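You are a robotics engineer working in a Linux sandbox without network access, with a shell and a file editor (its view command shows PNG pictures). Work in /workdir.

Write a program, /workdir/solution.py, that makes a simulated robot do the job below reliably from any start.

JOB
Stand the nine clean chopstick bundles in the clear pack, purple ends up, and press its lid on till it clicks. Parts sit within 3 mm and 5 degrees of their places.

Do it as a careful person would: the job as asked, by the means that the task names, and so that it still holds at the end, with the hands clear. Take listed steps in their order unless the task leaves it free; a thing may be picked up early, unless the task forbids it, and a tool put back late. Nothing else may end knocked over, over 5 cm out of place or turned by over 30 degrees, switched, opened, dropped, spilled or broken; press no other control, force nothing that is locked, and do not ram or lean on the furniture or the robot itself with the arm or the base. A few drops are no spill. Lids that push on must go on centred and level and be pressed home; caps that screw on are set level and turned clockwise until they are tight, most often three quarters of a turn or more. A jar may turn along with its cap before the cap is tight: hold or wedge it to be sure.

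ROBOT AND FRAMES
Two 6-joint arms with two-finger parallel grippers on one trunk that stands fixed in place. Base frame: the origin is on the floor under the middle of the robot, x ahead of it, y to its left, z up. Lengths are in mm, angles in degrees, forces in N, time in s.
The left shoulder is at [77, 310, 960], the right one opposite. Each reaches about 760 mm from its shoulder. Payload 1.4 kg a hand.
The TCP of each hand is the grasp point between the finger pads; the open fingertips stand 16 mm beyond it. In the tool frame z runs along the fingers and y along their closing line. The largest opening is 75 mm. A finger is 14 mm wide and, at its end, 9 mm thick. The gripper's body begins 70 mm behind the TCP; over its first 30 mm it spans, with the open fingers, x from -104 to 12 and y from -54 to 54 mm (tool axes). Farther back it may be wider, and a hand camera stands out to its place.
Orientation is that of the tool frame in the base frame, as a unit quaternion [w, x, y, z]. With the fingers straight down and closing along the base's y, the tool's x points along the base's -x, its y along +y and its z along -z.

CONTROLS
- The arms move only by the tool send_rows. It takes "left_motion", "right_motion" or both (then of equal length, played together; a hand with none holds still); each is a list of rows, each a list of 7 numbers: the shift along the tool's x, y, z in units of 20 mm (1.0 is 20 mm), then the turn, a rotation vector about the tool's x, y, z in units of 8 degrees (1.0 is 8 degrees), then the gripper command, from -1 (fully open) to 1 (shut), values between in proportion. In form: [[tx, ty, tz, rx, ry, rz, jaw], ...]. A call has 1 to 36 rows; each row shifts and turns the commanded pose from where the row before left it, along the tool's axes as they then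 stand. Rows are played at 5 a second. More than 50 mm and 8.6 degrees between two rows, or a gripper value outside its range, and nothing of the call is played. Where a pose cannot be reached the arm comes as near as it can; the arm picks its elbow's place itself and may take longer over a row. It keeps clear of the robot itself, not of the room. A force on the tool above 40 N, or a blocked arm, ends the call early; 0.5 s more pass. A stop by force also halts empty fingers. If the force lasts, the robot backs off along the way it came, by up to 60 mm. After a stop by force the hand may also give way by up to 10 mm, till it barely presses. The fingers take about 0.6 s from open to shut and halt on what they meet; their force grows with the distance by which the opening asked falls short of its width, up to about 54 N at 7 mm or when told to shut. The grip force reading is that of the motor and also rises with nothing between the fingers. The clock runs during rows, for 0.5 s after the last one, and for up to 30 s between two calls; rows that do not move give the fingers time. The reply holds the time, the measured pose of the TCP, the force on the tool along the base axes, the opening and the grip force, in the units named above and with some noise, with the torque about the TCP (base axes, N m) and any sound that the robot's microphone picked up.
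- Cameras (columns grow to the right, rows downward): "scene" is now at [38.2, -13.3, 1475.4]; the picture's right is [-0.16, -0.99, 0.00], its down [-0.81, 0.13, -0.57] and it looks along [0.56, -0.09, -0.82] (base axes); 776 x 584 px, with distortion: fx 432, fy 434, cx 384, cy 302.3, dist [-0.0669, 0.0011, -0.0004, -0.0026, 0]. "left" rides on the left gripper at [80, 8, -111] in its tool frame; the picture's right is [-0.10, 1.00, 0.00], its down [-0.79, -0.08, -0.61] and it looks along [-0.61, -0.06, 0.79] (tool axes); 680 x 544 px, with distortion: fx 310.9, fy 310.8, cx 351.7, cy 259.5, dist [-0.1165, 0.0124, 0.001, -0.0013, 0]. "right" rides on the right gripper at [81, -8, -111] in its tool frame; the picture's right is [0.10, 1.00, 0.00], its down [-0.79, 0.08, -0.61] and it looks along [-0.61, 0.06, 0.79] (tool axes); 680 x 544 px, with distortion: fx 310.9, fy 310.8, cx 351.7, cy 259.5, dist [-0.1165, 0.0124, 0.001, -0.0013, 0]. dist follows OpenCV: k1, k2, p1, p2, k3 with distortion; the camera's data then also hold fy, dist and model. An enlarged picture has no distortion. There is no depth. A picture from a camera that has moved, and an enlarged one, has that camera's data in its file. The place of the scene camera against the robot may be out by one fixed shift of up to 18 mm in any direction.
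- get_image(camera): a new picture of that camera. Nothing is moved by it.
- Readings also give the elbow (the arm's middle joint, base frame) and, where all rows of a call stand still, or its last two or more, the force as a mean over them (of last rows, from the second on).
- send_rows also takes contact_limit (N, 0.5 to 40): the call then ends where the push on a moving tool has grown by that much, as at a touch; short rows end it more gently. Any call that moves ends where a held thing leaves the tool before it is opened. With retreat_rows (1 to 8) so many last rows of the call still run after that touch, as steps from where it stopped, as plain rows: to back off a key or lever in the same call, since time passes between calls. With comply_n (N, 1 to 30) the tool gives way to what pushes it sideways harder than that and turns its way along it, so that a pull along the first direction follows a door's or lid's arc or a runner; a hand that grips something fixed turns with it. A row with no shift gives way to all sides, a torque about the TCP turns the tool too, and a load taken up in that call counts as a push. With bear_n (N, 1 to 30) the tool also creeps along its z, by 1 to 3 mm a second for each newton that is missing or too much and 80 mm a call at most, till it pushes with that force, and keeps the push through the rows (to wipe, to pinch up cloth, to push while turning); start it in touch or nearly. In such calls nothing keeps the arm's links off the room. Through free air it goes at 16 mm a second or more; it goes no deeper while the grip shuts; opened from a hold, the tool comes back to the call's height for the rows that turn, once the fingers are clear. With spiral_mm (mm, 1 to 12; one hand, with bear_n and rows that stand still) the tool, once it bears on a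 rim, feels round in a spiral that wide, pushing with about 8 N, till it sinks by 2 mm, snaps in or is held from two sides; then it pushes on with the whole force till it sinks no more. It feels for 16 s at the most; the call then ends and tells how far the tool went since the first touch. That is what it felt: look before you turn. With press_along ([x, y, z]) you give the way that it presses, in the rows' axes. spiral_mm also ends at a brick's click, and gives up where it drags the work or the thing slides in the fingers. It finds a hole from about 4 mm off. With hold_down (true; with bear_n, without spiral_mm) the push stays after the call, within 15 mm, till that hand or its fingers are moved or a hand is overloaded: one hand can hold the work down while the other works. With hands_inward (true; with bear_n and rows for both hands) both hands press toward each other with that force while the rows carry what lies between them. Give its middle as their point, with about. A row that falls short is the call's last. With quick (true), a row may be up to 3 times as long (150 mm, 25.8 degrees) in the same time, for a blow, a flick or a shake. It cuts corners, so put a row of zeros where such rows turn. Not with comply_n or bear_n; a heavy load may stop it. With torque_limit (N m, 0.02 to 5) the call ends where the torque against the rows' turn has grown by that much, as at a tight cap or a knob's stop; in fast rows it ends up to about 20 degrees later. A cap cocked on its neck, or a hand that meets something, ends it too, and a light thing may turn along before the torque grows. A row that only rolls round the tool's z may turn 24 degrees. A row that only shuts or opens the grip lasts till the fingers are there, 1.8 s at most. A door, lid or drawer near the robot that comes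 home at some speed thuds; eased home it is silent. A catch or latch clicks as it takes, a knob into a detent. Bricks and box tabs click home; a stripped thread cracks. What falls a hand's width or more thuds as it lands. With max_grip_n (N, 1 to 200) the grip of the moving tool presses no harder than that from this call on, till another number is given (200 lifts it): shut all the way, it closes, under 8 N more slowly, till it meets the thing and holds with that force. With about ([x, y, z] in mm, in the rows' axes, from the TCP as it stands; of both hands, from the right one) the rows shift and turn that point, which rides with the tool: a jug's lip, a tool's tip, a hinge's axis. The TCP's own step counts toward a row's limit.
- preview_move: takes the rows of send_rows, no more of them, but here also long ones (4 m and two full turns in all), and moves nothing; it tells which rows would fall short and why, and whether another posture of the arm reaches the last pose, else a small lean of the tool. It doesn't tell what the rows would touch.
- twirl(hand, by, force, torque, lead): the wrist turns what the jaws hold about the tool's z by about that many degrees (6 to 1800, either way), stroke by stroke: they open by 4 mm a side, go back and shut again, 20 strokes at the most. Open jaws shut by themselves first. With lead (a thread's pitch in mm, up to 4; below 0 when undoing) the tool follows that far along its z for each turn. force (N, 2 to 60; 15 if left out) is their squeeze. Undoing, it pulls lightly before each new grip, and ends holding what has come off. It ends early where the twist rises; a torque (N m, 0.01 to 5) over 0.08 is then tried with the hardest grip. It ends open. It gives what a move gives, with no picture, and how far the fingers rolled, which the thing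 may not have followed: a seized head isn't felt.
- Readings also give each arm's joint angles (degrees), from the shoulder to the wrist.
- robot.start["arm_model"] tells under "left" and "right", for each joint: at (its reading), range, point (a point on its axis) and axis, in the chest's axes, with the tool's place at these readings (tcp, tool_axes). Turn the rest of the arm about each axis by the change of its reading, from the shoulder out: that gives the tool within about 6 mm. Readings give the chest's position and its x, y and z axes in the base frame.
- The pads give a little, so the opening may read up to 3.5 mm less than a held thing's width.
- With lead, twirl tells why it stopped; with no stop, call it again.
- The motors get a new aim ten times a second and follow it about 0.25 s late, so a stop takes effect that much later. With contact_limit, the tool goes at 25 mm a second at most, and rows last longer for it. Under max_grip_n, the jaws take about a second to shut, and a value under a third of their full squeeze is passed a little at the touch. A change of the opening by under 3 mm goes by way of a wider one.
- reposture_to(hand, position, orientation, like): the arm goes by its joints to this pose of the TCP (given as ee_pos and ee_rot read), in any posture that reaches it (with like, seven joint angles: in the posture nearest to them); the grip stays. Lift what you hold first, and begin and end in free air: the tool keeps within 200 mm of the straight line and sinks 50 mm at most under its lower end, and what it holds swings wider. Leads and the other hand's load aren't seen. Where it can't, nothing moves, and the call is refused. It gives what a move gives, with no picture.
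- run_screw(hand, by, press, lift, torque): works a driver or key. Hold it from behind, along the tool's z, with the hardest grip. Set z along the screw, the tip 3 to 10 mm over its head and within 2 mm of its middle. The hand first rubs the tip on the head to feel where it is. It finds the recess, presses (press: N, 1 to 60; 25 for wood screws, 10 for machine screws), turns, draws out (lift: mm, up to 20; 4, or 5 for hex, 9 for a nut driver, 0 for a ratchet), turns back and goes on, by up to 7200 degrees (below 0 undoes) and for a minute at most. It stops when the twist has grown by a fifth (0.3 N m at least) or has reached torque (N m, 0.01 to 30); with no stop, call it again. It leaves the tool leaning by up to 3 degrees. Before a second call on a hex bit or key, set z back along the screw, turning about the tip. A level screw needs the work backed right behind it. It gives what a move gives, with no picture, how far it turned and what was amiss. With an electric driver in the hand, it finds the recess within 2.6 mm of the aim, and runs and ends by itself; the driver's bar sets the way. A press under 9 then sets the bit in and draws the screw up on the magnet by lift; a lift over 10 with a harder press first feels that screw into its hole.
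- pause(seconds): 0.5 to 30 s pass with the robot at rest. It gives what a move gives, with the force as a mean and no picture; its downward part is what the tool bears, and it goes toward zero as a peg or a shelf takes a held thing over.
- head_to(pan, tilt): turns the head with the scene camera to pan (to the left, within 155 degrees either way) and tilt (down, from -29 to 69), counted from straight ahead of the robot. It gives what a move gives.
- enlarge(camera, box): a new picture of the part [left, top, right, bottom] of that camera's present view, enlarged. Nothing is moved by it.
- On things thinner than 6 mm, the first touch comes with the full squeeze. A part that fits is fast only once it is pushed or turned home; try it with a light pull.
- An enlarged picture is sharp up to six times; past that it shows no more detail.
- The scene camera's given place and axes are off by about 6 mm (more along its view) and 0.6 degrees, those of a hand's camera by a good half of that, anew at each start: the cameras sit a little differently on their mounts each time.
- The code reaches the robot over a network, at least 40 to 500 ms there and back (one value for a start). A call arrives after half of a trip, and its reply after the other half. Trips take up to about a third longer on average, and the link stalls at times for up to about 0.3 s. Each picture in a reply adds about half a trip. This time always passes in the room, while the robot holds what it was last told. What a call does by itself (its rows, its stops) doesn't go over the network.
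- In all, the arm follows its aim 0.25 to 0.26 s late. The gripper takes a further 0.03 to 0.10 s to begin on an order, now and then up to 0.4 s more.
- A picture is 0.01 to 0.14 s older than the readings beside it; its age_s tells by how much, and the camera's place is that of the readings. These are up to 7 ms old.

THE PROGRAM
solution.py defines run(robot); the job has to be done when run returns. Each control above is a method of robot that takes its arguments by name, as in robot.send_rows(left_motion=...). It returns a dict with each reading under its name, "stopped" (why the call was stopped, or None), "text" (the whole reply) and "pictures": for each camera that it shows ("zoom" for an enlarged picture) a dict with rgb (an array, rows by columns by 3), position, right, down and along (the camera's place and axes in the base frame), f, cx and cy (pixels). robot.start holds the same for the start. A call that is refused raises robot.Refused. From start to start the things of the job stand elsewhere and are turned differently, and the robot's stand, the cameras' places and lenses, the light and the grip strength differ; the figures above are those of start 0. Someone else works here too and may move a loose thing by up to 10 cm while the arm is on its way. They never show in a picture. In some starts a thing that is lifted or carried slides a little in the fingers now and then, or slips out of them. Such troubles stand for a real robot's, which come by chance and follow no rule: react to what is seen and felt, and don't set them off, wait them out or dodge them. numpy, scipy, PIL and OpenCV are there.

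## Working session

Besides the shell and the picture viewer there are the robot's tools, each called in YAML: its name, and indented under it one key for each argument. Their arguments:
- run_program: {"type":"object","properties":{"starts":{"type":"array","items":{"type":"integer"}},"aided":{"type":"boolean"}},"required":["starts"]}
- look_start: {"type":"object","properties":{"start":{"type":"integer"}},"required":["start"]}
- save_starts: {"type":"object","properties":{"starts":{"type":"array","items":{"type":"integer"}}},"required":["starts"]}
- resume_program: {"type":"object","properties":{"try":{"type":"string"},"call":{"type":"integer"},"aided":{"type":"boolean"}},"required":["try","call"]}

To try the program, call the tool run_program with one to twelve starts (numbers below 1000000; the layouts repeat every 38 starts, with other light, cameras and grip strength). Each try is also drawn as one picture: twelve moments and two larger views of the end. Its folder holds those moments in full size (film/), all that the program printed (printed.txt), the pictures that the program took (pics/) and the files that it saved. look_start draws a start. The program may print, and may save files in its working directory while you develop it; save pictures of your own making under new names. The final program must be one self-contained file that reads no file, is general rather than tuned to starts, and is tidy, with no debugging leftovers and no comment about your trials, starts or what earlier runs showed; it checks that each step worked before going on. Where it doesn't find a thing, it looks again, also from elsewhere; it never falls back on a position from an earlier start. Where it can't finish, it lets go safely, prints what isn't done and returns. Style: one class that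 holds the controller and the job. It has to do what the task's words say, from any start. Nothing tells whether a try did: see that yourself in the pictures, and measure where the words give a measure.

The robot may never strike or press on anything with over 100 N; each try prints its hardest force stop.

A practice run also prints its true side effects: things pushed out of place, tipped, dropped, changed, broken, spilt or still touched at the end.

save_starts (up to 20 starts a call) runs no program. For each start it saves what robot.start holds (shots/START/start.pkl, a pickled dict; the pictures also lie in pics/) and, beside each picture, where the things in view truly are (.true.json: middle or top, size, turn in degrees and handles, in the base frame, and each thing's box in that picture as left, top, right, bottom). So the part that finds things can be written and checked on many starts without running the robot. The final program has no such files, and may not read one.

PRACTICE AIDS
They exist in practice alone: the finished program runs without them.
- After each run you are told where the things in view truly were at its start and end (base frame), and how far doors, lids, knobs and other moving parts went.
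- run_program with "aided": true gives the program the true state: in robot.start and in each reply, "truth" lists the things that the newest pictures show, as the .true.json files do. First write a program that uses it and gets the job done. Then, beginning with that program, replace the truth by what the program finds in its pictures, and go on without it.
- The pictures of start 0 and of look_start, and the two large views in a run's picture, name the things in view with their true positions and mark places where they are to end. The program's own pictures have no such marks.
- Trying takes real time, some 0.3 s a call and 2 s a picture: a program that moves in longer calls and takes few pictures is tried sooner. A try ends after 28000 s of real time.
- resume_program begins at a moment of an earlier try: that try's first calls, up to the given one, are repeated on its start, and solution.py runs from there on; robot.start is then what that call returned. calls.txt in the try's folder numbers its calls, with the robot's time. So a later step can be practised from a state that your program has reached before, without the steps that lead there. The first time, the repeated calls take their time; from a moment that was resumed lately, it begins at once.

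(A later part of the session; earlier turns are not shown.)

```bash
cd /workdir; cat src/b_edges.py src/c_core.py
```

```text
def pack_outlines(eye, thing):
    """Like the other outlines: for each part, the layer in which its edges show from this eye, and these edges."""
    lines = [strokes(a * 44 + b * offset + Z * DIVIDER_TOP, -a * 44 + b * offset + Z * DIVIDER_TOP, b, 18)
             for a, b in ((X, Y), (Y, X)) for offset in (-PITCH / 2, PITCH / 2)]
    return {'grid': ('bright', lines)}


def lid_outlines(eye, thing):
    middle, tab, near, far, corners = Z * (LID_HEIGHT + TAB[2]), [], [], [], []
    for a, b in itertools.combinations([X, -X, Y, -Y, Z, -Z], 2):
        if a @ b == 0 and (a @ (eye - middle - a * TAB) > 0) != (b @ (eye - middle - b * TAB) > 0):
            edge, along = middle + (a + b) * TAB, np.cross(a, b) * (TAB - 1.5)
            tab.append(strokes(edge - along, edge + along, a + b, int(norm(along) / 2.5) + 1))
    for out, along in ((X, Y), (-X, Y), (Y, X), (-Y, X)):
        facing = out @ eye > 52
        for height, way in ((0.3, -1), (11.5, 1)):
            if abs(out @ unit(eye - out * 52)) > 0.25:
                (near if facing else far).append(
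                    strokes(out * 52 + along * 46 + Z * height, out * 52 - along * 46 + Z * height, Z * way, 12))
        if facing and abs(along @ eye) < out @ eye:
            corners += [strokes(out * 52 + way * 52 + Z * 2, out * 52 + way * 52 + Z * 10, way, 5)
                        for way in (along, -along) if way @ eye < 52]
    return {'tab': ('purple', tab), 'corners': ('dark', corners), 'near rim': ('dark', near),
            'far rim': ('warm', [] if thing['hand'] else far)}


def bundle_outlines(eye, thing):
    corners = np.array([[x, y, 0] for x, y in itertools.product((-1, 1), (-1, 1))])
    corners = np.vstack([corners * [10, 13.1, 0], corners * [12.3, 8, 0]])
    bearing = np.cross(unit(corners - eye * [1, 1, 0]), unit(-eye * [1, 1, 0]))[:, 2]
    rims = corners[[bearing.argmin(), bearing.argmax()]]
    face, facing = 10 * np.sign(eye[0]), abs(eye[0]) > 0.8 * abs(eye[1])

    def silhouette(first, last, count):
        return [strokes(rim + Z * first, rim + Z * last, unit(rim - rims.mean(0)), count) for rim in rims]

    def end(way, face):
        return [strokes([face, -9, 120.3 * way], [face, 9, 120.3 * way], Z * way, 8)] * int(facing)

    flank = 12.5 * np.sign(eye[1])
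    cuff = [strokes([12.3 * np.sign(eye[0]), -9, 80], [12.3 * np.sign(eye[0]), 9, 80], -Z, 8) if facing
            else strokes([-10, flank, 80], [10, flank, 80], -Z, 8)]
    if thing['hand']:
        return {'band': ('purple', silhouette(84, 112, 10)), 'cuff': ('purple', cuff),
                'top': ('purple', end(1, face if eye[2] < HALF_LENGTH else -face)),
                'body': ('warm', silhouette(-112, -10, 24) * int(eye[2] > 300)),
                'foot': ('warm', end(-1, face) * int(eye[2] > 300))}
    if thing.get('stray'):
        return {'band': ('purple', silhouette(86, 114, 5)), 'cuff': ('purple', cuff),
                'sides': ('warm', silhouette(-114, 72, 28))}
    sides = [strokes([face, 13.1 * way, -114], [face, 13.1 * way, 72], Y * way, 28) for way in (1, -1)
             if facing and eye[1] * way - 13 < 0.03 * abs(eye[0])]
    return {'band': ('purple', silhouette(86, 114, 5)), 'sides': ('bright', sides),
            'ends': ('bright', end(1, face) + end(-1, face))}


OUTLINES = {'pack': pack_outlines, 'lid': lid_outlines, 'bundle': bundle_outlines}


def bundle_pattern(strip):
    """A bright bar with dark flanks and ends."""
    body = [strip('bright', 22, (a, 0), (a + 100, 0), 18) for a in (-110, 10)]
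    flanks = [strip('bright', 22, (-105, 19 * s), (105, 19 * s), 6) for s in (1, -1)]
    ends = [strip('bright', 22, (126 * s, 0), (134 * s, 0), 12) for s in (1, -1)]
    return np.mean(body, 0) - 0.7 * np.max(flanks, 0) - 0.3 * np.mean(ends, 0)


def pack_pattern(strip):
    """Four thin bright dividers, crossed, behind a wooden bar."""
    lines = []
    for a, b in (np.eye(2), np.eye(2)[::-1]):
        for offset in (-PITCH / 2, PITCH / 2):
            on, *beside = (strip('bright', DIVIDER_TOP, a * 42 + b * (offset + d), -a * 42 + b * (offset + d), 2)
                           for d in (0, -5, 5))
            lines.append(on - np.max(beside, 0))
    return np.min(lines, 0) + np.mean(lines, 0) + 0.2 * strip('wood', 30, (-58, -55), (-58, 55), 10)


def rings(radius, *heights):
    return np.array([turn(Z * angle) @ [radius, 0, height] for height in heights for angle in range(0, 360, 60)])


def square(height):
    return np.array([turn(Z * angle) @ [52, y, height] for angle in range(0, 360, 90) for y in range(-45, 46, 15)])


def plate(xs, heights):
    return np.array([[x, 0, LID_HEIGHT + height] for x in xs for height in heights])


# Points of a thing, with how much it speaks for the thing if they look purple or show the bare table.
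MARKS = {'bundle': [('purple', 1, rings(9, 85, 100, 115)), ('purple', -0.5, rings(7, 55, 72)),
                    ('purple', -0.25, rings(7, 132)), ('table', -2, rings(9, *range(-115, 116, 23))),
                    ('table', 0.7, rings(21, *range(-100, 101, 40))), ('table', 0.2, rings(6, -134, 134))],
         'lid': [('purple', 0.35, plate((-24, -16, 16, 24), (3, 11, 20, 29))),
                 ('table', -0.35, plate((-24, -16, 16, 24), (3, 11, 20, 29))),
                 ('purple', -0.35, np.vstack([plate((-38, 38), (4, 16, 28)), plate((-20, 0, 20), (-11, 43))])),
                 ('purple', 1, square(6)), ('purple', -0.5, square(22)), ('purple', -0.5, square(-10)),
                 ('table', -0.3, square(6)), ('table', 0.15, square(22)), ('table', 0.15, square(-10))]}


def purple_part(kind, T):
    """The solid that holds a thing's purple label, tab or end."""
    if kind == 'pack':
        return box(T, (-54, 54), (-54, 54), (40, 120))
    if kind == 'lid':
        return box(T, (-30, 30), (-5, 5), (129, 168))
    return box(T, (-15, 15), (-15, 15), (76, 124))


def attitudes(kind):
    """The ways in which a thing may have come to rest."""
    dips, step, rolls = (range(-90, 61, 6), 6, [0]) if kind == 'bundle' else (
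        (-90, -78, -66, -15, 0, 15), 10, range(0, 180, 10))
    return [pointing(heading, dip, roll) for dip in dips for roll in rolls
            for heading in np.arange(0, 360, step / max(np.cos(np.radians(dip)), 0.01))]


def piecewise(function, items, size):
    """A function's values for many items, worked out for so many at a time to spare memory."""
    return np.concatenate([function(items[first:first + size]) for first in range(0, len(items), size)])


def evidence(views, layer, points):
    """A layer's mean over the views in which the points show; less if these are few."""
    values = np.array([sample(view[layer], project(view, view['eye'], points)) for view in views])
    return np.nansum(values, 0) / (1 + np.isfinite(values).sum(0, dtype=np.float32))


def streaks(image):
    """The direction of the lines at each pixel, as the cosine and sine of its double; less where they are faint."""
    down, across = np.gradient(image)
    cosine, sine, strength = (cv2.GaussianBlur(product, (0, 0), 1.5) for product in (
        down ** 2 - across ** 2, -2 * down * across, down ** 2 + across ** 2))
    return {'cosine': cosine / (strength + 3e-4), 'sine': sine / (strength + 3e-4)}


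def grain(views, poses):
    """How well the lines in the views run along bundles at these poses."""
    points, values = carry(poses, rings(11, *range(-110, 111, 20))), []
    for view in views:
        pixels = project(view, view['eye'], points)
        x, y = np.moveaxis(unit(project(view, view['eye'], points + poses[:, None, :3, 2]) - pixels), -1, 0)
        values.append(sample(view['cosine'], pixels) * (x * x - y * y) + sample(view['sine'], pixels) * 2 * x * y)
    return np.mean(np.nansum(values, 0) / (1 + np.isfinite(values).sum(0)), 1)


def blank(views, solid, **values):
    """Paints over what a known solid accounts for in these layers."""
    for view, layer in itertools.product(views, values):
        outline = cv2.convexHull(np.int32(project(view, view['eye'], cloud([solid]))))
        cv2.fillConvexPoly(view[layer], outline, values[layer])


def tab_grip(heading, dip):
    """The pose, in the lid's frame, of a tool that holds the tab."""
    return pose(Z * (LID_HEIGHT + 18.5), pointing(heading, dip))


def lying(place, heading):
    """The pose of a bundle that lies flat on the table, its purple end along the heading."""
    return pose([*place[:2], TABLE + 12.5], turn(Z * heading) @ np.c_[Z, -Y, X])


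class Packer:
    """The job, with one joint estimate of where the things are and of how far off the arms and cameras read."""

    def __init__(self, robot):
        self.robot = robot
        self.read, self.opening, self.clicked, self.closed = {}, {}, False, False
        self.setbacks, self.searching = 0, False
        self.take(robot.start)
        self.lens = {side: inv(self.read[side]) @ camera_pose(robot.start['pictures'][side]) for side in SIGN}
        self.state, self.cover, self.slot = np.zeros(0), np.zeros((0, 0)), {}
        self.things = {}
        self.random = np.random.default_rng(0)
        self.command = dict(self.read)
        self.jaw = {side: -1.0 for side in SIGN}
        self.restart('scene', [9] * 3 + [0.7] * 3)
        for side in SIGN:
            self.restart(side, [0.5, 0.7, 0.8, 3.2, 2.2, 2.2] + [0.06, 0.06, 0.15, 0.25] + [3.5] * 3 + [0.5] * 3)
            self.restart(side + ' camera', [2.5] * 3 + [0.3] * 3)
            self.restart(side + ' play', PLAY)

    # ------------------------------------------------------------------ what is known

    def restart(self, name, spread):
        """Sets a part of the state to zero, with this uncertainty."""
        if name not in self.slot:
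            self.slot[name] = np.arange(len(spread)) + len(self.state)
            self.state, self.cover = np.pad(self.state, (0, len(spread))), np.pad(self.cover, (0, len(spread)))
        self.fade(name, spread, 0)

    def fade(self, name, spread, keep):
        """Keeps only a share of what is known of a part of the state."""
        part = self.slot[name]
        self.state[part] *= keep
        self.cover[part] *= keep
        self.cover[:, part] *= keep
        self.cover[part, part] += (1 - keep ** 2) * np.square(spread)

    def doubt(self, name, spread):
        self.cover[self.slot[name], self.slot[name]] += np.square(spread)

    def take(self, reply):
        """Keeps the readings of a reply, and whether the lid has clicked and not popped off since."""
        self.reply = reply
        heard = str(reply.get('heard'))
        self.clicked = (self.clicked or 'snap' in heard or 'click' in heard) and 'pop' not in heard
        for side in SIGN:
            axes = Rotation.from_quat(np.roll(reply[side + '_ee_rot'], -1)).as_matrix()
            self.read[side] = pose(reply[side + '_ee_pos'], axes)
            self.opening[side] = reply[side + '_gripper_width']

    def hand(self, side, read=None):
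        """Where the tool truly is at a reading."""
        read = self.read[side] if read is None else read
        q = joints(side, read)[0]
        error = self.state[self.slot[side]]
        sag = np.r_[0, (error[6:10] + SAG) * weight_torques(side, q), 0]
        mount = pose([60, 300 * SIGN[side], 960])
        arm = mount @ nudge(DROOP + error[10:] + error[3:6] @ LEVERS) @ inv(mount) @ links(side, q + error[:6] + sag)[0]
        return arm @ inv(links(side, q)[0]) @ read @ nudge(self.state[self.slot[side + ' play']])

    def eye(self, view):
        """Where a view's camera truly is."""
        name = view['camera']
        if name == 'scene':
            error = self.state[self.slot[name]]
            return pose(view['pose'][:3, 3] + error[:3], turn(error[3:]) @ view['pose'][:3, :3])
        tool = self.hand(name, view['pose'] @ inv(self.lens[name]))
        return tool @ self.lens[name] @ nudge(self.state[self.slot[name + ' camera']])

    def where(self, name):
        thing = self.things[name]
        anchor = self.hand(thing['hand']) if thing['hand'] else thing['anchor']
        return anchor @ nudge(self.state[self.slot[name]]) @ thing['pose']

    def note(self, name, kind, T, spread=(6, 6, 0.3, 0.2, 0.2, 3)):
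        """Records a thing that rests at about this pose."""
        self.things[name] = {'kind': kind, 'hand': None, 'anchor': pose(T[:3, 3]), 'pose': pose(axes=T[:3, :3])}
        self.restart(name, spread)

    def held(self, name):
        """The pose of a held thing in its tool's frame."""
        return nudge(self.state[self.slot[name]]) @ self.things[name]['pose']

    def held_by(self, *sides):
        return [name for name, thing in self.things.items() if thing['hand'] in sides]

    def named(self, *kinds):
        return [name for name, thing in self.things.items() if thing['kind'] in kinds]

    def resting(self):
        return [name for name in self.named(*OUTLINES) if not self.things[name]['hand']]

    def solids(self, without=()):
        """The things and the arms as boxes; during a search also the space in which a lost thing may be."""
        solids = [box(pose(), (-400, 160), (-420, 420), (0, 895)), box(pose(), (-100, 20), (-60, 60), (0, 1400))]
        if 'pack' in self.things:
            pack = self.where('pack')
            solids.append(box(pack, (CARDS, CARDS + 300), (-700, 700), (0, 270)))
            if self.searching and 'lost' not in without:
                solids += [box(pack, (-min(r, FRONT), r), (-r, r), (0, top))
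                           for r, top in ((CARDS, 150), (120, 240), (60, 410))]
        for name, thing in self.things.items():
            if name not in without:
                solids += thing_solids(thing['kind'], self.where(name))
        for side in set(SIGN) - set(without):
            solids += hand_solids(self.hand(side), self.opening[side]) + arm_solids(side, self.read[side])
        return solids

    # ------------------------------------------------------------------ seeing

    def picture(self, camera, around=None):
        """A new view; an enlarged one if points are given that it has to show."""
        if around is None:
            reply = self.robot.get_image(camera=camera)
        else:
            pixels = project(self.whole, self.eye(self.whole), around)
            size = np.array(self.whole['bright'].shape[::-1])
            half = size * np.clip(np.ptp(pixels, axis=0) / size, 1 / 6, 1).max() / 2
            middle = np.clip((pixels.min(0) + pixels.max(0)) / 2, half, size - half)
            reply = self.robot.enlarge(camera=camera, box=[int(v) for v in np.r_[middle - half, middle + half]])
        shot = reply['pictures'][camera if around is None else 'zoom']
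        if camera in SIGN:
            self.read[camera] = camera_pose(shot) @ inv(self.lens[camera])
        return dict(layers(np.asarray(shot['rgb'])), camera=camera, pose=camera_pose(shot),
                    focal=[shot['f'], shot.get('fy', shot['f'])], centre=[shot['cx'], shot['cy']],
                    dist=shot.get('dist', np.zeros(4)))

    def linearise(self, function, parts):
        """A pose, and how it shifts and turns about the origin with each number of the state."""
        T = function()
        slopes = np.zeros((6, len(self.state)))
        for i in np.concatenate([self.slot[part] for part in parts]):
            self.state[i] += 1e-3
            D = function() @ inv(T)
            self.state[i] -= 1e-3
            slopes[:, i] = np.r_[D[:3, 3], D[2, 1], D[0, 2], D[1, 0]] / 1e-3
        return T, slopes

    def sightings(self, views, names):
        """For each view and thing, the points of its edges that should show."""
        def arm(side):
            return [side, side + ' play'] if side in SIGN else []

        poses = {name: self.linearise(lambda: self.where(name), [name] + arm(self.things[name]['hand']))
                 for name in names}
        solids = self.solids(without=[*names, 'lost'])
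        own = {name: thing_solids(self.things[name]['kind'], poses[name][0]) for name in names}
        for view in views:
            camera = view['camera']
            parts = arm(camera) + [camera + ' camera' if camera in SIGN else camera]
            eye, eye_slopes = self.linearise(lambda: self.eye(view), parts)
            for name, (T, slopes) in poses.items():
                others = solids + [solid for other in names if other != name for solid in own[other]]
                thing = self.things[name]
                for part, (layer, edge) in OUTLINES[thing['kind']](carry(inv(T), eye[:3, 3]), thing).items():
                    edge = np.vstack(edge + [np.zeros((0, 9))])
                    if not len(edge):
                        continue
                    points = carry(T, edge[:, :3])
                    across = unit(np.cross(points - eye[:3, 3], edge[:, 3:6] @ T[:3, :3].T))
                    across *= np.sign(np.sum(across * (edge[:, 6:] @ T[:3, :3].T), 1, keepdims=True) + 1e-9)
                    shown = np.isfinite(sample(view[layer], project(view, eye, points)))
                    shown &= ~hidden(points, eye[:3, 3], others)
                    if shown.any():
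                        yield dict(name=name, part=part, view=view, eye=eye, image=view[layer], is_line=part == 'grid',
                                   points=points[shown], across=across[shown], slopes=slopes - eye_slopes)

    def search(self, views, names, cover):
        """Jumps to the one of many likely states whose outlines fit the views best."""
        steps = self.random.multivariate_normal(np.zeros(len(cover)), cover, 3000, method='eigh')
        score = np.zeros(len(steps))
        for seen in self.sightings(views, names):
            if not seen['is_line']:
                twist = (steps @ seen['slopes'].T)[:, None]
                points = seen['points'] + twist[..., :3] + np.cross(twist[..., 3:], seen['points'])
                image = cv2.GaussianBlur(seen['image'], (0, 0), 1.5)
                inner, outer = (sample(image, project(seen['view'], seen['eye'], points + seen['across'] * d))
                                for d in (-5, 5))
                score += np.nansum(inner - outer, 1)
        self.state += steps[score.argmax()]

    def measure(self, views, names, reaches=(5, 3, 2, 2), rough=False):
        """Corrects the state by the edges of these things. Gives the share of each one's edges that fits."""
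        before, firmness = self.state.copy(), inv(self.cover)
        for share in (1.6, 0.4, 0.1) if rough else ():
            self.search(views, names, self.cover * share)
        for reach in reaches:
            slopes, misses, noise, found, owner = [np.zeros((0, len(before)))], [], [], [], []
            for seen in self.sightings(views, names):
                points, across = seen['points'], seen['across']
                pixel = norm(points - seen['eye'][:3, 3], axis=1) / seen['view']['focal'][0]
                offsets = np.linspace(-1, 1, 41) * (reach + 1.5 * np.median(pixel))
                profiles = sample(seen['image'], project(
                    seen['view'], seen['eye'], points[:, None] + across[:, None] * offsets[:, None]))
                miss, clear = find_edges(np.nan_to_num(profiles), offsets, np.median(pixel), seen['is_line'])
                slopes.append(np.c_[across, np.cross(points, across)] @ seen['slopes'])
                misses += list(miss)
                noise += list(np.maximum(np.hypot(0.35, 0.35 * pixel), reach / 5))
                found += list(clear & np.isfinite(profiles).all(1))
                owner += [(seen['name'], seen['part'])] * len(points)
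            slopes, misses, noise, found = np.vstack(slopes), np.array(misses), np.array(noise), np.array(found, bool)
            step = np.zeros(len(before))
            for _ in range(10):
                weight = 0.2 * found / noise ** 2 / (1 + ((misses - slopes @ step) / noise) ** 2) ** 1.5
                firmer = firmness + slopes.T @ (slopes * weight[:, None])
                step = np.linalg.solve(firmer, slopes.T @ (weight * misses) - firmness @ (self.state - before))
            self.state += step
        self.cover = inv(firmer)
        fits = found & (np.abs(misses - slopes @ step) < 2 * noise)
        shares = {name: {} for name in names}
        for name, part in set(owner):
            mine = np.array([o == (name, part) for o in owner])
            if mine.sum() >= 6:
                shares[name][part] = fits[mine].mean()
        return shares

    def scan(self, view, score, angles, middle, size):
        """Searches the table for a pattern of strips. Gives its matches, best first, as (score, place, angle)."""
        x, y = np.meshgrid(*[np.arange(-s / 2, s / 2, 2) + m for m, s in zip(middle, size)], indexing='ij')
        eye, flats = self.eye(view), {}

        def strip(layer, height, start, end, width):
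            if (layer, height) not in flats:
                points = np.stack([x, y, np.full_like(x, TABLE + height)], -1)
                flats[layer, height] = np.nan_to_num(sample(view[layer], project(view, eye, points)))
            kernel = np.zeros((141, 141), np.uint8)
            ends = [np.int32((turn(Z * angle)[:2, :2] @ p / 2 + 70)[::-1] * 16).tolist() for p in (start, end)]
            cv2.line(kernel, *ends, 255, max(1, width // 2 - 1), cv2.LINE_AA, 4)
            return cv2.filter2D(flats[layer, height], -1, np.float32(kernel) / kernel.sum())

        best, turned = np.full(x.shape, -np.inf), np.zeros(x.shape)
        for angle in angles:
            value = score(strip)
            turned[value > best] = angle
            best = np.maximum(best, value)
        peaks = np.nonzero(best == ndimage.maximum_filter(best, 15))
        return sorted(zip(best[peaks], np.c_[x[peaks], y[peaks]].tolist(), turned[peaks]), reverse=True)
```

```bash
cd /workdir; cat src/d_move.py src/e_survey.py
```

```text
    # ------------------------------------------------------------------ moving

    def aim(self, side, goal):
        """The reading at which the tool truly is at the goal."""
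        read = goal
        for _ in range(3):
            read = goal @ inv(self.hand(side, read)) @ read
        return read

    def play(self, side, path, may_stop=False):
        """Sends a hand's command through these poses, and checks that it still has what it held."""
        before = self.read[side]
        for first in range(0, len(path), 36):
            poses = np.array([self.command[side], *path[first:first + 36]])
            steps = gap(poses[:-1], poses[1:]) / ([20] * 3 + [8] * 3)
            self.take(self.robot.send_rows(**{side + '_motion': np.insert(steps, 6, self.jaw[side], 1).tolist()}))
            short = self.reply['stopped'] or 'out of reach' in self.reply['text']
            self.command[side] = self.read[side] if short else poses[-1]
            if short:
                break
        moved = norm(gap(before, self.read[side]) / ([200] * 3 + [40] * 3))
        self.fade(side + ' play', PLAY, np.exp(-moved - 0.05))
        for name in self.held_by(*SIGN):
            holder = self.things[name]['hand']
            if self.opening[holder] < EMPTY or holder == side and 'left the tool' in str(self.reply['stopped']):
                raise RuntimeError('the %s slipped out of the fingers' % self.things.pop(name)['kind'])
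        if self.reply['stopped'] and not may_stop:
            raise RuntimeError('a move was ' + self.reply['stopped'])

    def glide(self, side, command, step, **options):
        """Takes the command to another along a straight line."""
        change = gap(self.command[side], command)
        count = int(max(norm(change[:3]) / step, norm(change[3:]) / min(step / 3, 7))) + 1
        self.play(side, self.command[side] @ nudge(np.linspace(0, change, count + 1)[1:]), **options)

    def shift(self, side, vector, step=10, **options):
        self.glide(side, pose(vector) @ self.command[side], step, **options)

    def straight(self, side, goal, step=25, **options):
        """Moves the tool straight to a goal, keeping the offset by which the command has to lead it."""
        self.glide(side, self.aim(side, goal) @ inv(self.read[side]) @ self.command[side], step, **options)

    def settle(self, side, goal, within=1.5, tries=3):
        for _ in range(tries):
            error = gap(self.hand(side), goal)
            if norm(error[:3]) < within and norm(error[3:]) < within:
                return
            self.straight(side, goal)

    def relax(self, side):
        """Makes a hand's command equal to its reading, since a stop leaves the command unknown."""
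        read = self.read[side]
        with suppress(self.robot.Refused):
            self.take(self.robot.reposture_to(
                hand=side, position=read[:3, 3].tolist(), like=list(self.reply[side + '_joint angles']),
                orientation=np.roll(Rotation.from_matrix(read[:3, :3]).as_quat(), 1).tolist()))
            self.command[side] = read

    def leeway(self, side, without=(), opening=None):
        """A function that tells how far each point of an arm and its load keeps from all else, by the tool's pose."""
        load = [name for name in self.held_by(side) if name not in without]
        parts = hand_solids(pose(), self.opening[side] if opening is None else opening)
        for name in load:
            parts += thing_solids(self.things[name]['kind'], self.held(name))
        points, others = cloud(parts), self.solids(without=[side, *load, *without])
        floor = TABLE - 12 * (np.arange(len(points)) >= len(cloud(parts[:3])))

        def leeway(T):
            body = carry(T, points)
            return np.r_[clearance(body, others), clearance(bones(side, T)[:9], others) - 50, body[:, 2] - floor]
        return leeway

    def room(self, side, without=(), opening=None):
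        """Like leeway, for the point that has least."""
        leeway = self.leeway(side, without, opening)
        return lambda T: leeway(T).min()

    def peril(self, poses):
        """How badly a thing would land from these poses: from high up, over an edge, on the pack or out of reach."""
        x, y, z = np.moveaxis(poses[..., :3, 3] - self.where('pack')[:3, 3], -1, 0)
        lean = poses[..., :2, 2] * np.sign(poses[..., 2:3, 2])
        toppling = HALF_LENGTH * (unit(lean - [0.25, 0]) - lean)[..., 0]
        risks = [(40 - x) / 50, -(x + toppling + 30) / 30, (np.abs(y) - 230) / 40, (170 - np.hypot(x, y)) / 60,
                 (poses[..., 0, 3] - 590) / 40]
        return z / 120 + np.maximum(risks, 0).sum(0)

    def route(self, side, goal, tries=300):
        """The joint angles that bend the arm's way to a pose so that it is short, and tight only near its ends."""
        leeway, start = self.leeway(side), self.hand(side)
        first, (last, margin) = joints(side, start)[0], joints(side, goal)
        ends = [(T[:3, 3], leeway(T) - 4) for T in (start, goal)]
        load = [self.held(name) for name in self.held_by(side)]

        def free(T, slack):
            wanted = np.min([np.minimum(spare + norm(T[:3, 3] - place) / 5, 30) for place, spare in ends], 0)
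            return np.all(leeway(T) > wanted - slack * np.abs(wanted))

        for spread, slack in ((20, 0), (40, 0), (40, 0.2), (60, 0.2), (40, 0.4), (60, 0.4)) if margin > 0 else ():
            ways = np.repeat(np.linspace(first, last, 4)[:, None], tries, 1)
            noise = self.random.normal(size=(2, tries, 6)) * np.linspace(0, spread, tries)[:, None]
            ways[1:3] = np.clip(ways[1:3] + noise, *JOINT_RANGE)
            angles = curve(ways, np.linspace(0, 1, 9))
            tools = links(side, angles.reshape(-1, 6))[0].reshape(9, tries, 4, 4)
            poses = tools @ (load + [pose()])[0]
            steps = norm(np.diff(poses[..., :3, 3], axis=0), axis=2) + norm(np.diff(angles, axis=0), axis=2)
            costs = np.sum(steps * (1 + self.peril((poses[1:] + poses[:-1]) / 2)) if load else steps, 0)
            for way in ways.swapaxes(0, 1)[costs.argsort()]:
                if all(free(T, slack) for T in self.random.permutation(sweep(side, way))):
                    return way[1:3]
        return None

    def travel(self, side, goal, bends=None):
        """Takes the arm to a pose through free air, and lets it come to rest."""
        bends = self.route(side, goal) if bends is None else bends
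        if bends is None:
            raise RuntimeError('the %s arm finds no free way' % side)
        first, last = (joints(side, T)[0] for T in (self.command[side], self.aim(side, goal)))
        path = sweep(side, [first, *bends, last])
        self.play(side, path + path[-1:] * 2)
        if norm(gap(self.hand(side), goal)[:3]) > 30:
            raise RuntimeError('the %s arm fell short' % side)

    def grip(self, side, opening):
        """Sets the fingers' opening; 0 shuts them on what is between them."""
        self.jaw[side] = float(1 - min(opening, 75) / 37.5)
        self.play(side, [self.command[side]] * 3)

    @staticmethod
    def parking(side):
        return pose([250, 480 * SIGN[side], 1030], pointing(35 * SIGN[side], 70))

    def park(self, side):
        if norm(gap(self.hand(side), self.parking(side))[:3]) > 40:
            self.travel(side, self.parking(side))

    # ------------------------------------------------------------------ finding the things

    def shade(self, views, name, layer, points):
        """A layer's values at those of a thing's points that show in the views."""
        points, others, values = carry(self.where(name), points), self.solids(without=[name]), []
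        for view in views:
            eye = self.eye(view)
            values += list(sample(view[layer], project(view, eye, points[~hidden(points, eye[:3, 3], others)])))
        return np.array(values)[np.isfinite(values)]

    def new_name(self):
        return next(name for name in map('bundle {}'.format, itertools.count()) if name not in self.things)

    def find_pack(self):
        for pan, tilt in ((-5, 58), (8, 52), (-18, 63)):
            self.take(self.robot.head_to(pan=pan, tilt=tilt))
            self.whole = self.picture('scene')
            self.whole['wood'] = np.clip(np.minimum(self.whole['red'], self.whole['yellow']) * 4 - 0.3, 0, 1)
            for score, place, heading in self.scan(self.whole, pack_pattern, (-6, 0, 6), (450, 0), (500, 800))[:3]:
                self.note('pack', 'pack', pose([*place, TABLE], turn(Z * heading)), (30, 30, 0.3, 0.1, 0.1, 4))
                zoom = self.picture('scene', carry(self.where('pack'), [[-90, -110, 0], [90, 110, PACK_RIM]]))
                if self.measure([zoom], ['pack'], (8, 5, 3, 2, 2))['pack'].get('grid', 0) > 0.6:
                    return
                del self.things['pack']
        raise RuntimeError('the pack is not found')

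    def find_bundles(self):
        """Finds the bundles that lie flat on the table, and tells the clean ones from the spoilt."""
        pack = self.where('pack')
        views = [self.picture('scene', carry(pack, [[-110, y - 190, 0], [290, y + 190, 0]])) for y in (-290, 0, 290)]
        matches = self.scan(self.whole, bundle_pattern, range(-90, 90, 3), pack[:2, 3] + [80, 0], (620, 1200))
        for score, place, heading in matches[:16]:
            name = self.new_name()
            self.note(name, 'bundle', lying(place, heading))
            ends = [np.mean([0, *self.shade([self.whole], name, 'purple', grid(10, (-7, 7), (85 * end, 115 * end)))])
                    for end in (1, -1)]
            del self.things[name]
            if score > 0.15 and abs(ends[0] - ends[1]) > 0.1 and max(ends) > 0.15:
                self.note(name, 'bundle', lying(place, heading + 180 * (ends[1] > ends[0])), (8, 8, 0.3, 0.2, 0.2, 3))
        shares = self.measure(views, self.resting(), (8, 5, 3, 2, 2))
        for name in self.named('bundle'):
            face = self.shade(views, name, 'dark', grid(11, (-8, 8), (-112, 30)))
            stains = np.mean(face > np.percentile(face, 20) + 0.3) if len(face) else 1
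            sides, band = shares[name].get('sides', 0), shares[name].get('band', 0.5)
            if sides < 0.25:
                del self.things[name]
            elif 4 * stains > sides + band / 2 - 0.5:
                self.things[name]['kind'] = 'spoilt'
        self.spare = max(len(self.named('bundle', 'spoilt')) - 9, 1)

    def visit(self, side, target, headings, dips, distances):
        """Takes a hand to where its camera sees the target ahead of the fingers. Tells whether it could."""
        room = self.room(side)
        for distance, heading, dip in itertools.product(distances, np.multiply(headings, SIGN[side]), dips):
            eye = target - pointing(heading, dip)[:, 2] * distance
            T = pose(eye, pointing(heading, dip + 14)) @ pose(-self.lens[side][:3, 3])
            bends = self.route(side, T) if joints(side, T)[1] > 6 and room(T) > 25 else None
            if bends is not None:
                self.travel(side, T, bends)
                return True
        return False

    def look_around(self):
        """Views of the table from the head and from several places of each hand, which also show how the arms err."""
        self.whole = self.picture('scene')
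        views = [dict(self.whole, eye=self.eye(self.whole))]
        self.searching = True
        for side in SIGN:
            self.grip(side, 4)
            for (x, y, z), headings, dips in LOOKOUTS:
                target = carry(self.where('pack'), [x, y * SIGN[side], z] + self.random.normal(0, 4 * self.setbacks, 3))
                if self.visit(side, target, headings, dips, (380, 430, 480)):
                    view = self.picture(side)
                    self.measure([view], self.resting(), (8, 5, 3, 2), rough=True)
                    views.append(dict(view, eye=self.eye(view)))
            self.park(side)
        self.searching = False
        return views

    def clues(self, view):
        """A view's purple and its bare table; neither is known where something black is in the way."""
        surface = carry(self.where('pack'), grid((-FRONT, 290), (-350, 350), 0)[::23])
        red, dark = (sample(view[layer], project(view, view['eye'], surface)) for layer in ('red', 'dark'))
        bare = red < np.nanmedian(red)
        red, dark = view['red'] - np.median(red[bare]), view['dark'] - np.median(dark[bare])
        black = ndimage.binary_opening(dark > 0.5, np.ones((15, 15))) & (view['purple'] < 0.25)
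        found = dict(streaks(dark), purple=np.clip(2 * view['purple'], 0, 1),
                     table=np.clip(1.5 - np.maximum(red / 0.05, -dark / 0.25), 0, 1))
        return dict(view, **{layer: np.float32(np.where(black, np.nan, found[layer])) for layer in found})

    def likeness(self, look, kind, pack, poses, stride=1):
        """How much each of these poses looks like a thing of this kind; -1 where none could rest."""
        frame, half = thing_solids(kind, pose())[0]
        middle = (poses @ frame)[:, :3, 3] - pack
        lowest = middle[:, 2] - np.abs(poses[:, 2, :3]) @ half
        support = np.where(norm(middle[:, :2], axis=1) > 130, 45, 270 if kind == 'lid' else 160)
        rests = (lowest > -14) & (lowest < support) & (middle[:, 0] > -FRONT - 10)
        if kind == 'bundle':
            axis = carry(poses, np.linspace(Z * -110, Z * 110, 5)) - pack
            rests &= (np.abs(axis) > [42, 42, 120]).any(2).all(1) | (np.abs(poses[:, 2, 2]) > 0.99)
        values = np.full(len(poses), -1.0)
        values[rests] = sum(weight * look(layer, carry(poses[rests], points[::stride])).mean(1)
                            for layer, weight, points in MARKS[kind])
        return values

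    def candidates(self, clues, kind, count):
        """The poses, found from the purple places in space, that look most like a thing of this kind."""
        pack, fine = self.where('pack')[:3, 3], partial(evidence, clues)
        corner, anchor = pack - [260, 450, 0], purple_part(kind, pose())[0][:3, 3]
        space = 6 * np.moveaxis(np.indices((97, 147, 72), np.float32), 0, -1) + np.float32(corner)
        volumes = {layer: piecewise(partial(fine, layer), space, 3) for layer in ('purple', 'table')}
        spots = space.reshape(-1, 3)[np.argsort(volumes['table'] - volumes['purple'], axis=None)[:6000:3]]

        def coarse(layer, points):
            return ndimage.map_coordinates(volumes[layer], np.moveaxis((points - corner) / 6, -1, 0), order=0)

        def worth(poses):
            return self.likeness(fine, kind, pack, poses) + (grain(clues, poses) if kind == 'bundle' else 0)

        seeds = []
        for axes in attitudes(kind):
            poses = pose(spots - axes @ anchor, axes)
            seeds += list(poses[self.likeness(coarse, kind, pack, poses, 5).argsort()[-12:]])
        seeds = np.array(seeds)
        for judge in (partial(self.likeness, coarse, kind, pack), worth):
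            seeds = seeds[np.argsort(-piecewise(judge, seeds, 400))[:6000]]
        for _ in range(count):
            T = seeds[0]
            for spread in (1, 1, 1, 0.7, 0.5, 0.3, 0.2):
                steps = self.random.normal(size=(100, 6)) * np.linspace(0, spread, 100)[:, None] * [4, 4, 4, 3, 3, 3]
                poses = T @ nudge(steps)
                T = poses[worth(poses).argmax()]
            yield T
            seeds = seeds[1:][norm(seeds[1:, :3, 3] - T[:3, 3], axis=1) > 30]

    def hunt(self, clues, kind, count):
        """Records up to so many more things of a kind, however they lie. Gives their names."""
        poses, names = np.array(list(self.candidates(clues, kind, 8 + 2 * count)) if count > 0 else []), []
        for _ in range(count):
            values = self.likeness(partial(evidence, clues), kind, self.where('pack')[:3, 3], poses)
            if kind == 'bundle':
                axes = carry(poses, grid(0, 0, (-110, 110)))
                values[np.median(clearance(axes, self.solids(without=['pack', 'lid'])), 1) < 0] = -1
            if values.max() > 0.42:
                best = np.argmax((values > 0.42) * (1 + values + (grain(clues, poses) if kind == 'bundle' else 0)))
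                names.append('lid' if kind == 'lid' else self.new_name())
                self.note_stray(names[-1], kind, poses[best])
                self.explain(clues, names[-1])
                poses = np.delete(poses, best, 0)
        return names

    def explain(self, clues, name):
        """Takes the clues away that a known thing accounts for."""
        kind, T = self.things[name]['kind'], self.where(name)
        blank(clues, purple_part(kind, T), purple=np.nan if kind in ('pack', 'standing') else 0)
        if kind != 'lid':
            blank(clues, thing_solids(kind, T)[0], cosine=np.nan, sine=np.nan)

    def note_stray(self, name, kind, T):
        """Records a thing at about this pose, and flat on the table if it is nearly so."""
        if kind == 'bundle':
            across = unit(np.cross(T[:3, 2], Z + 0.02 * X))
            T = pose(T[:3, 3], np.c_[np.cross(across, T[:3, 2]), across, T[:3, 2]])
        frame, half = thing_solids(kind, T)[0]
        axis = np.abs(T[2, :3]).argmax()
        level = turn(np.degrees(np.cross(T[:3, axis] * np.sign(T[2, axis]), Z)))
        laying = pose([*frame[:2, 3], TABLE + half[axis]], level) @ pose(-frame[:3, 3])
        points = cloud([(frame, half)])
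        if norm(carry(laying, points) - points, axis=1).max() < 9:
            self.note(name, kind, laying @ T, (4, 4, 0.5, 0.3, 0.3, 2))
        else:
            self.note(name, kind, T, (4, 4, 4, 2, 2, 2))
        self.things[name]['stray'] = True

    def stains(self, views, name):
        """The share of a bundle's white part that is yellow."""
        shades = [self.shade([view], name, 'yellow', rings(7, *range(-112, 30, 3))) for view in views]
        return np.mean(np.hstack([0, *(shade > np.median(shade) + 0.1 for shade in shades if len(shade) > 60)]))

    def sort_bundles(self, views, spoilt):
        """Tells the spoilt bundles from the clean ones, by their stains and by where spoilt ones lay before."""
        def suspicion(name):
            away = [norm(carry(self.where(name), ends) - carry(T, ends)) for T in spoilt]
            return self.stains(views, name) + 0.15 * np.exp(-min(away, default=np.inf) / 85)

        ends = [Z * -HALF_LENGTH, Z * HALF_LENGTH]
        values = {name: suspicion(name) for name in self.named('bundle', 'spoilt')}
        count = max(len(values) + len(self.named('standing')) - 9, max(values.values(), default=0) > 0.08)
        for rank, name in enumerate(sorted(values, key=values.get, reverse=True)):
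            self.things[name]['kind'] = 'spoilt' if rank < count else 'bundle'

    def survey(self):
        """Looks the table over, keeps the things that are still in their places and searches for the others."""
        views, spoilt = self.look_around(), [self.where(name) for name in self.named('spoilt')]
        clues = [self.clues(view) for view in views]
        for name in self.named('pack', 'standing'):
            self.explain(clues, name)
        for name in self.named('lid', 'bundle', 'spoilt'):
            kind, T = 'lid' if name == 'lid' else 'bundle', self.where(name)
            if self.likeness(partial(evidence, clues), kind, self.where('pack')[:3, 3], T[None])[0] < 0.45:
                del self.things[name]
        for name in self.named('lid', 'bundle', 'spoilt'):
            self.explain(clues, name)
        found = self.hunt(clues, 'lid', 1 - len(self.named('lid')))
        strays = self.hunt(clues, 'bundle', 9 + self.spare - len(self.named('bundle', 'spoilt', 'standing')))
        if found + strays:
            self.measure(views, found + strays, (6, 4, 3, 2))
        self.sort_bundles(views, spoilt)
```

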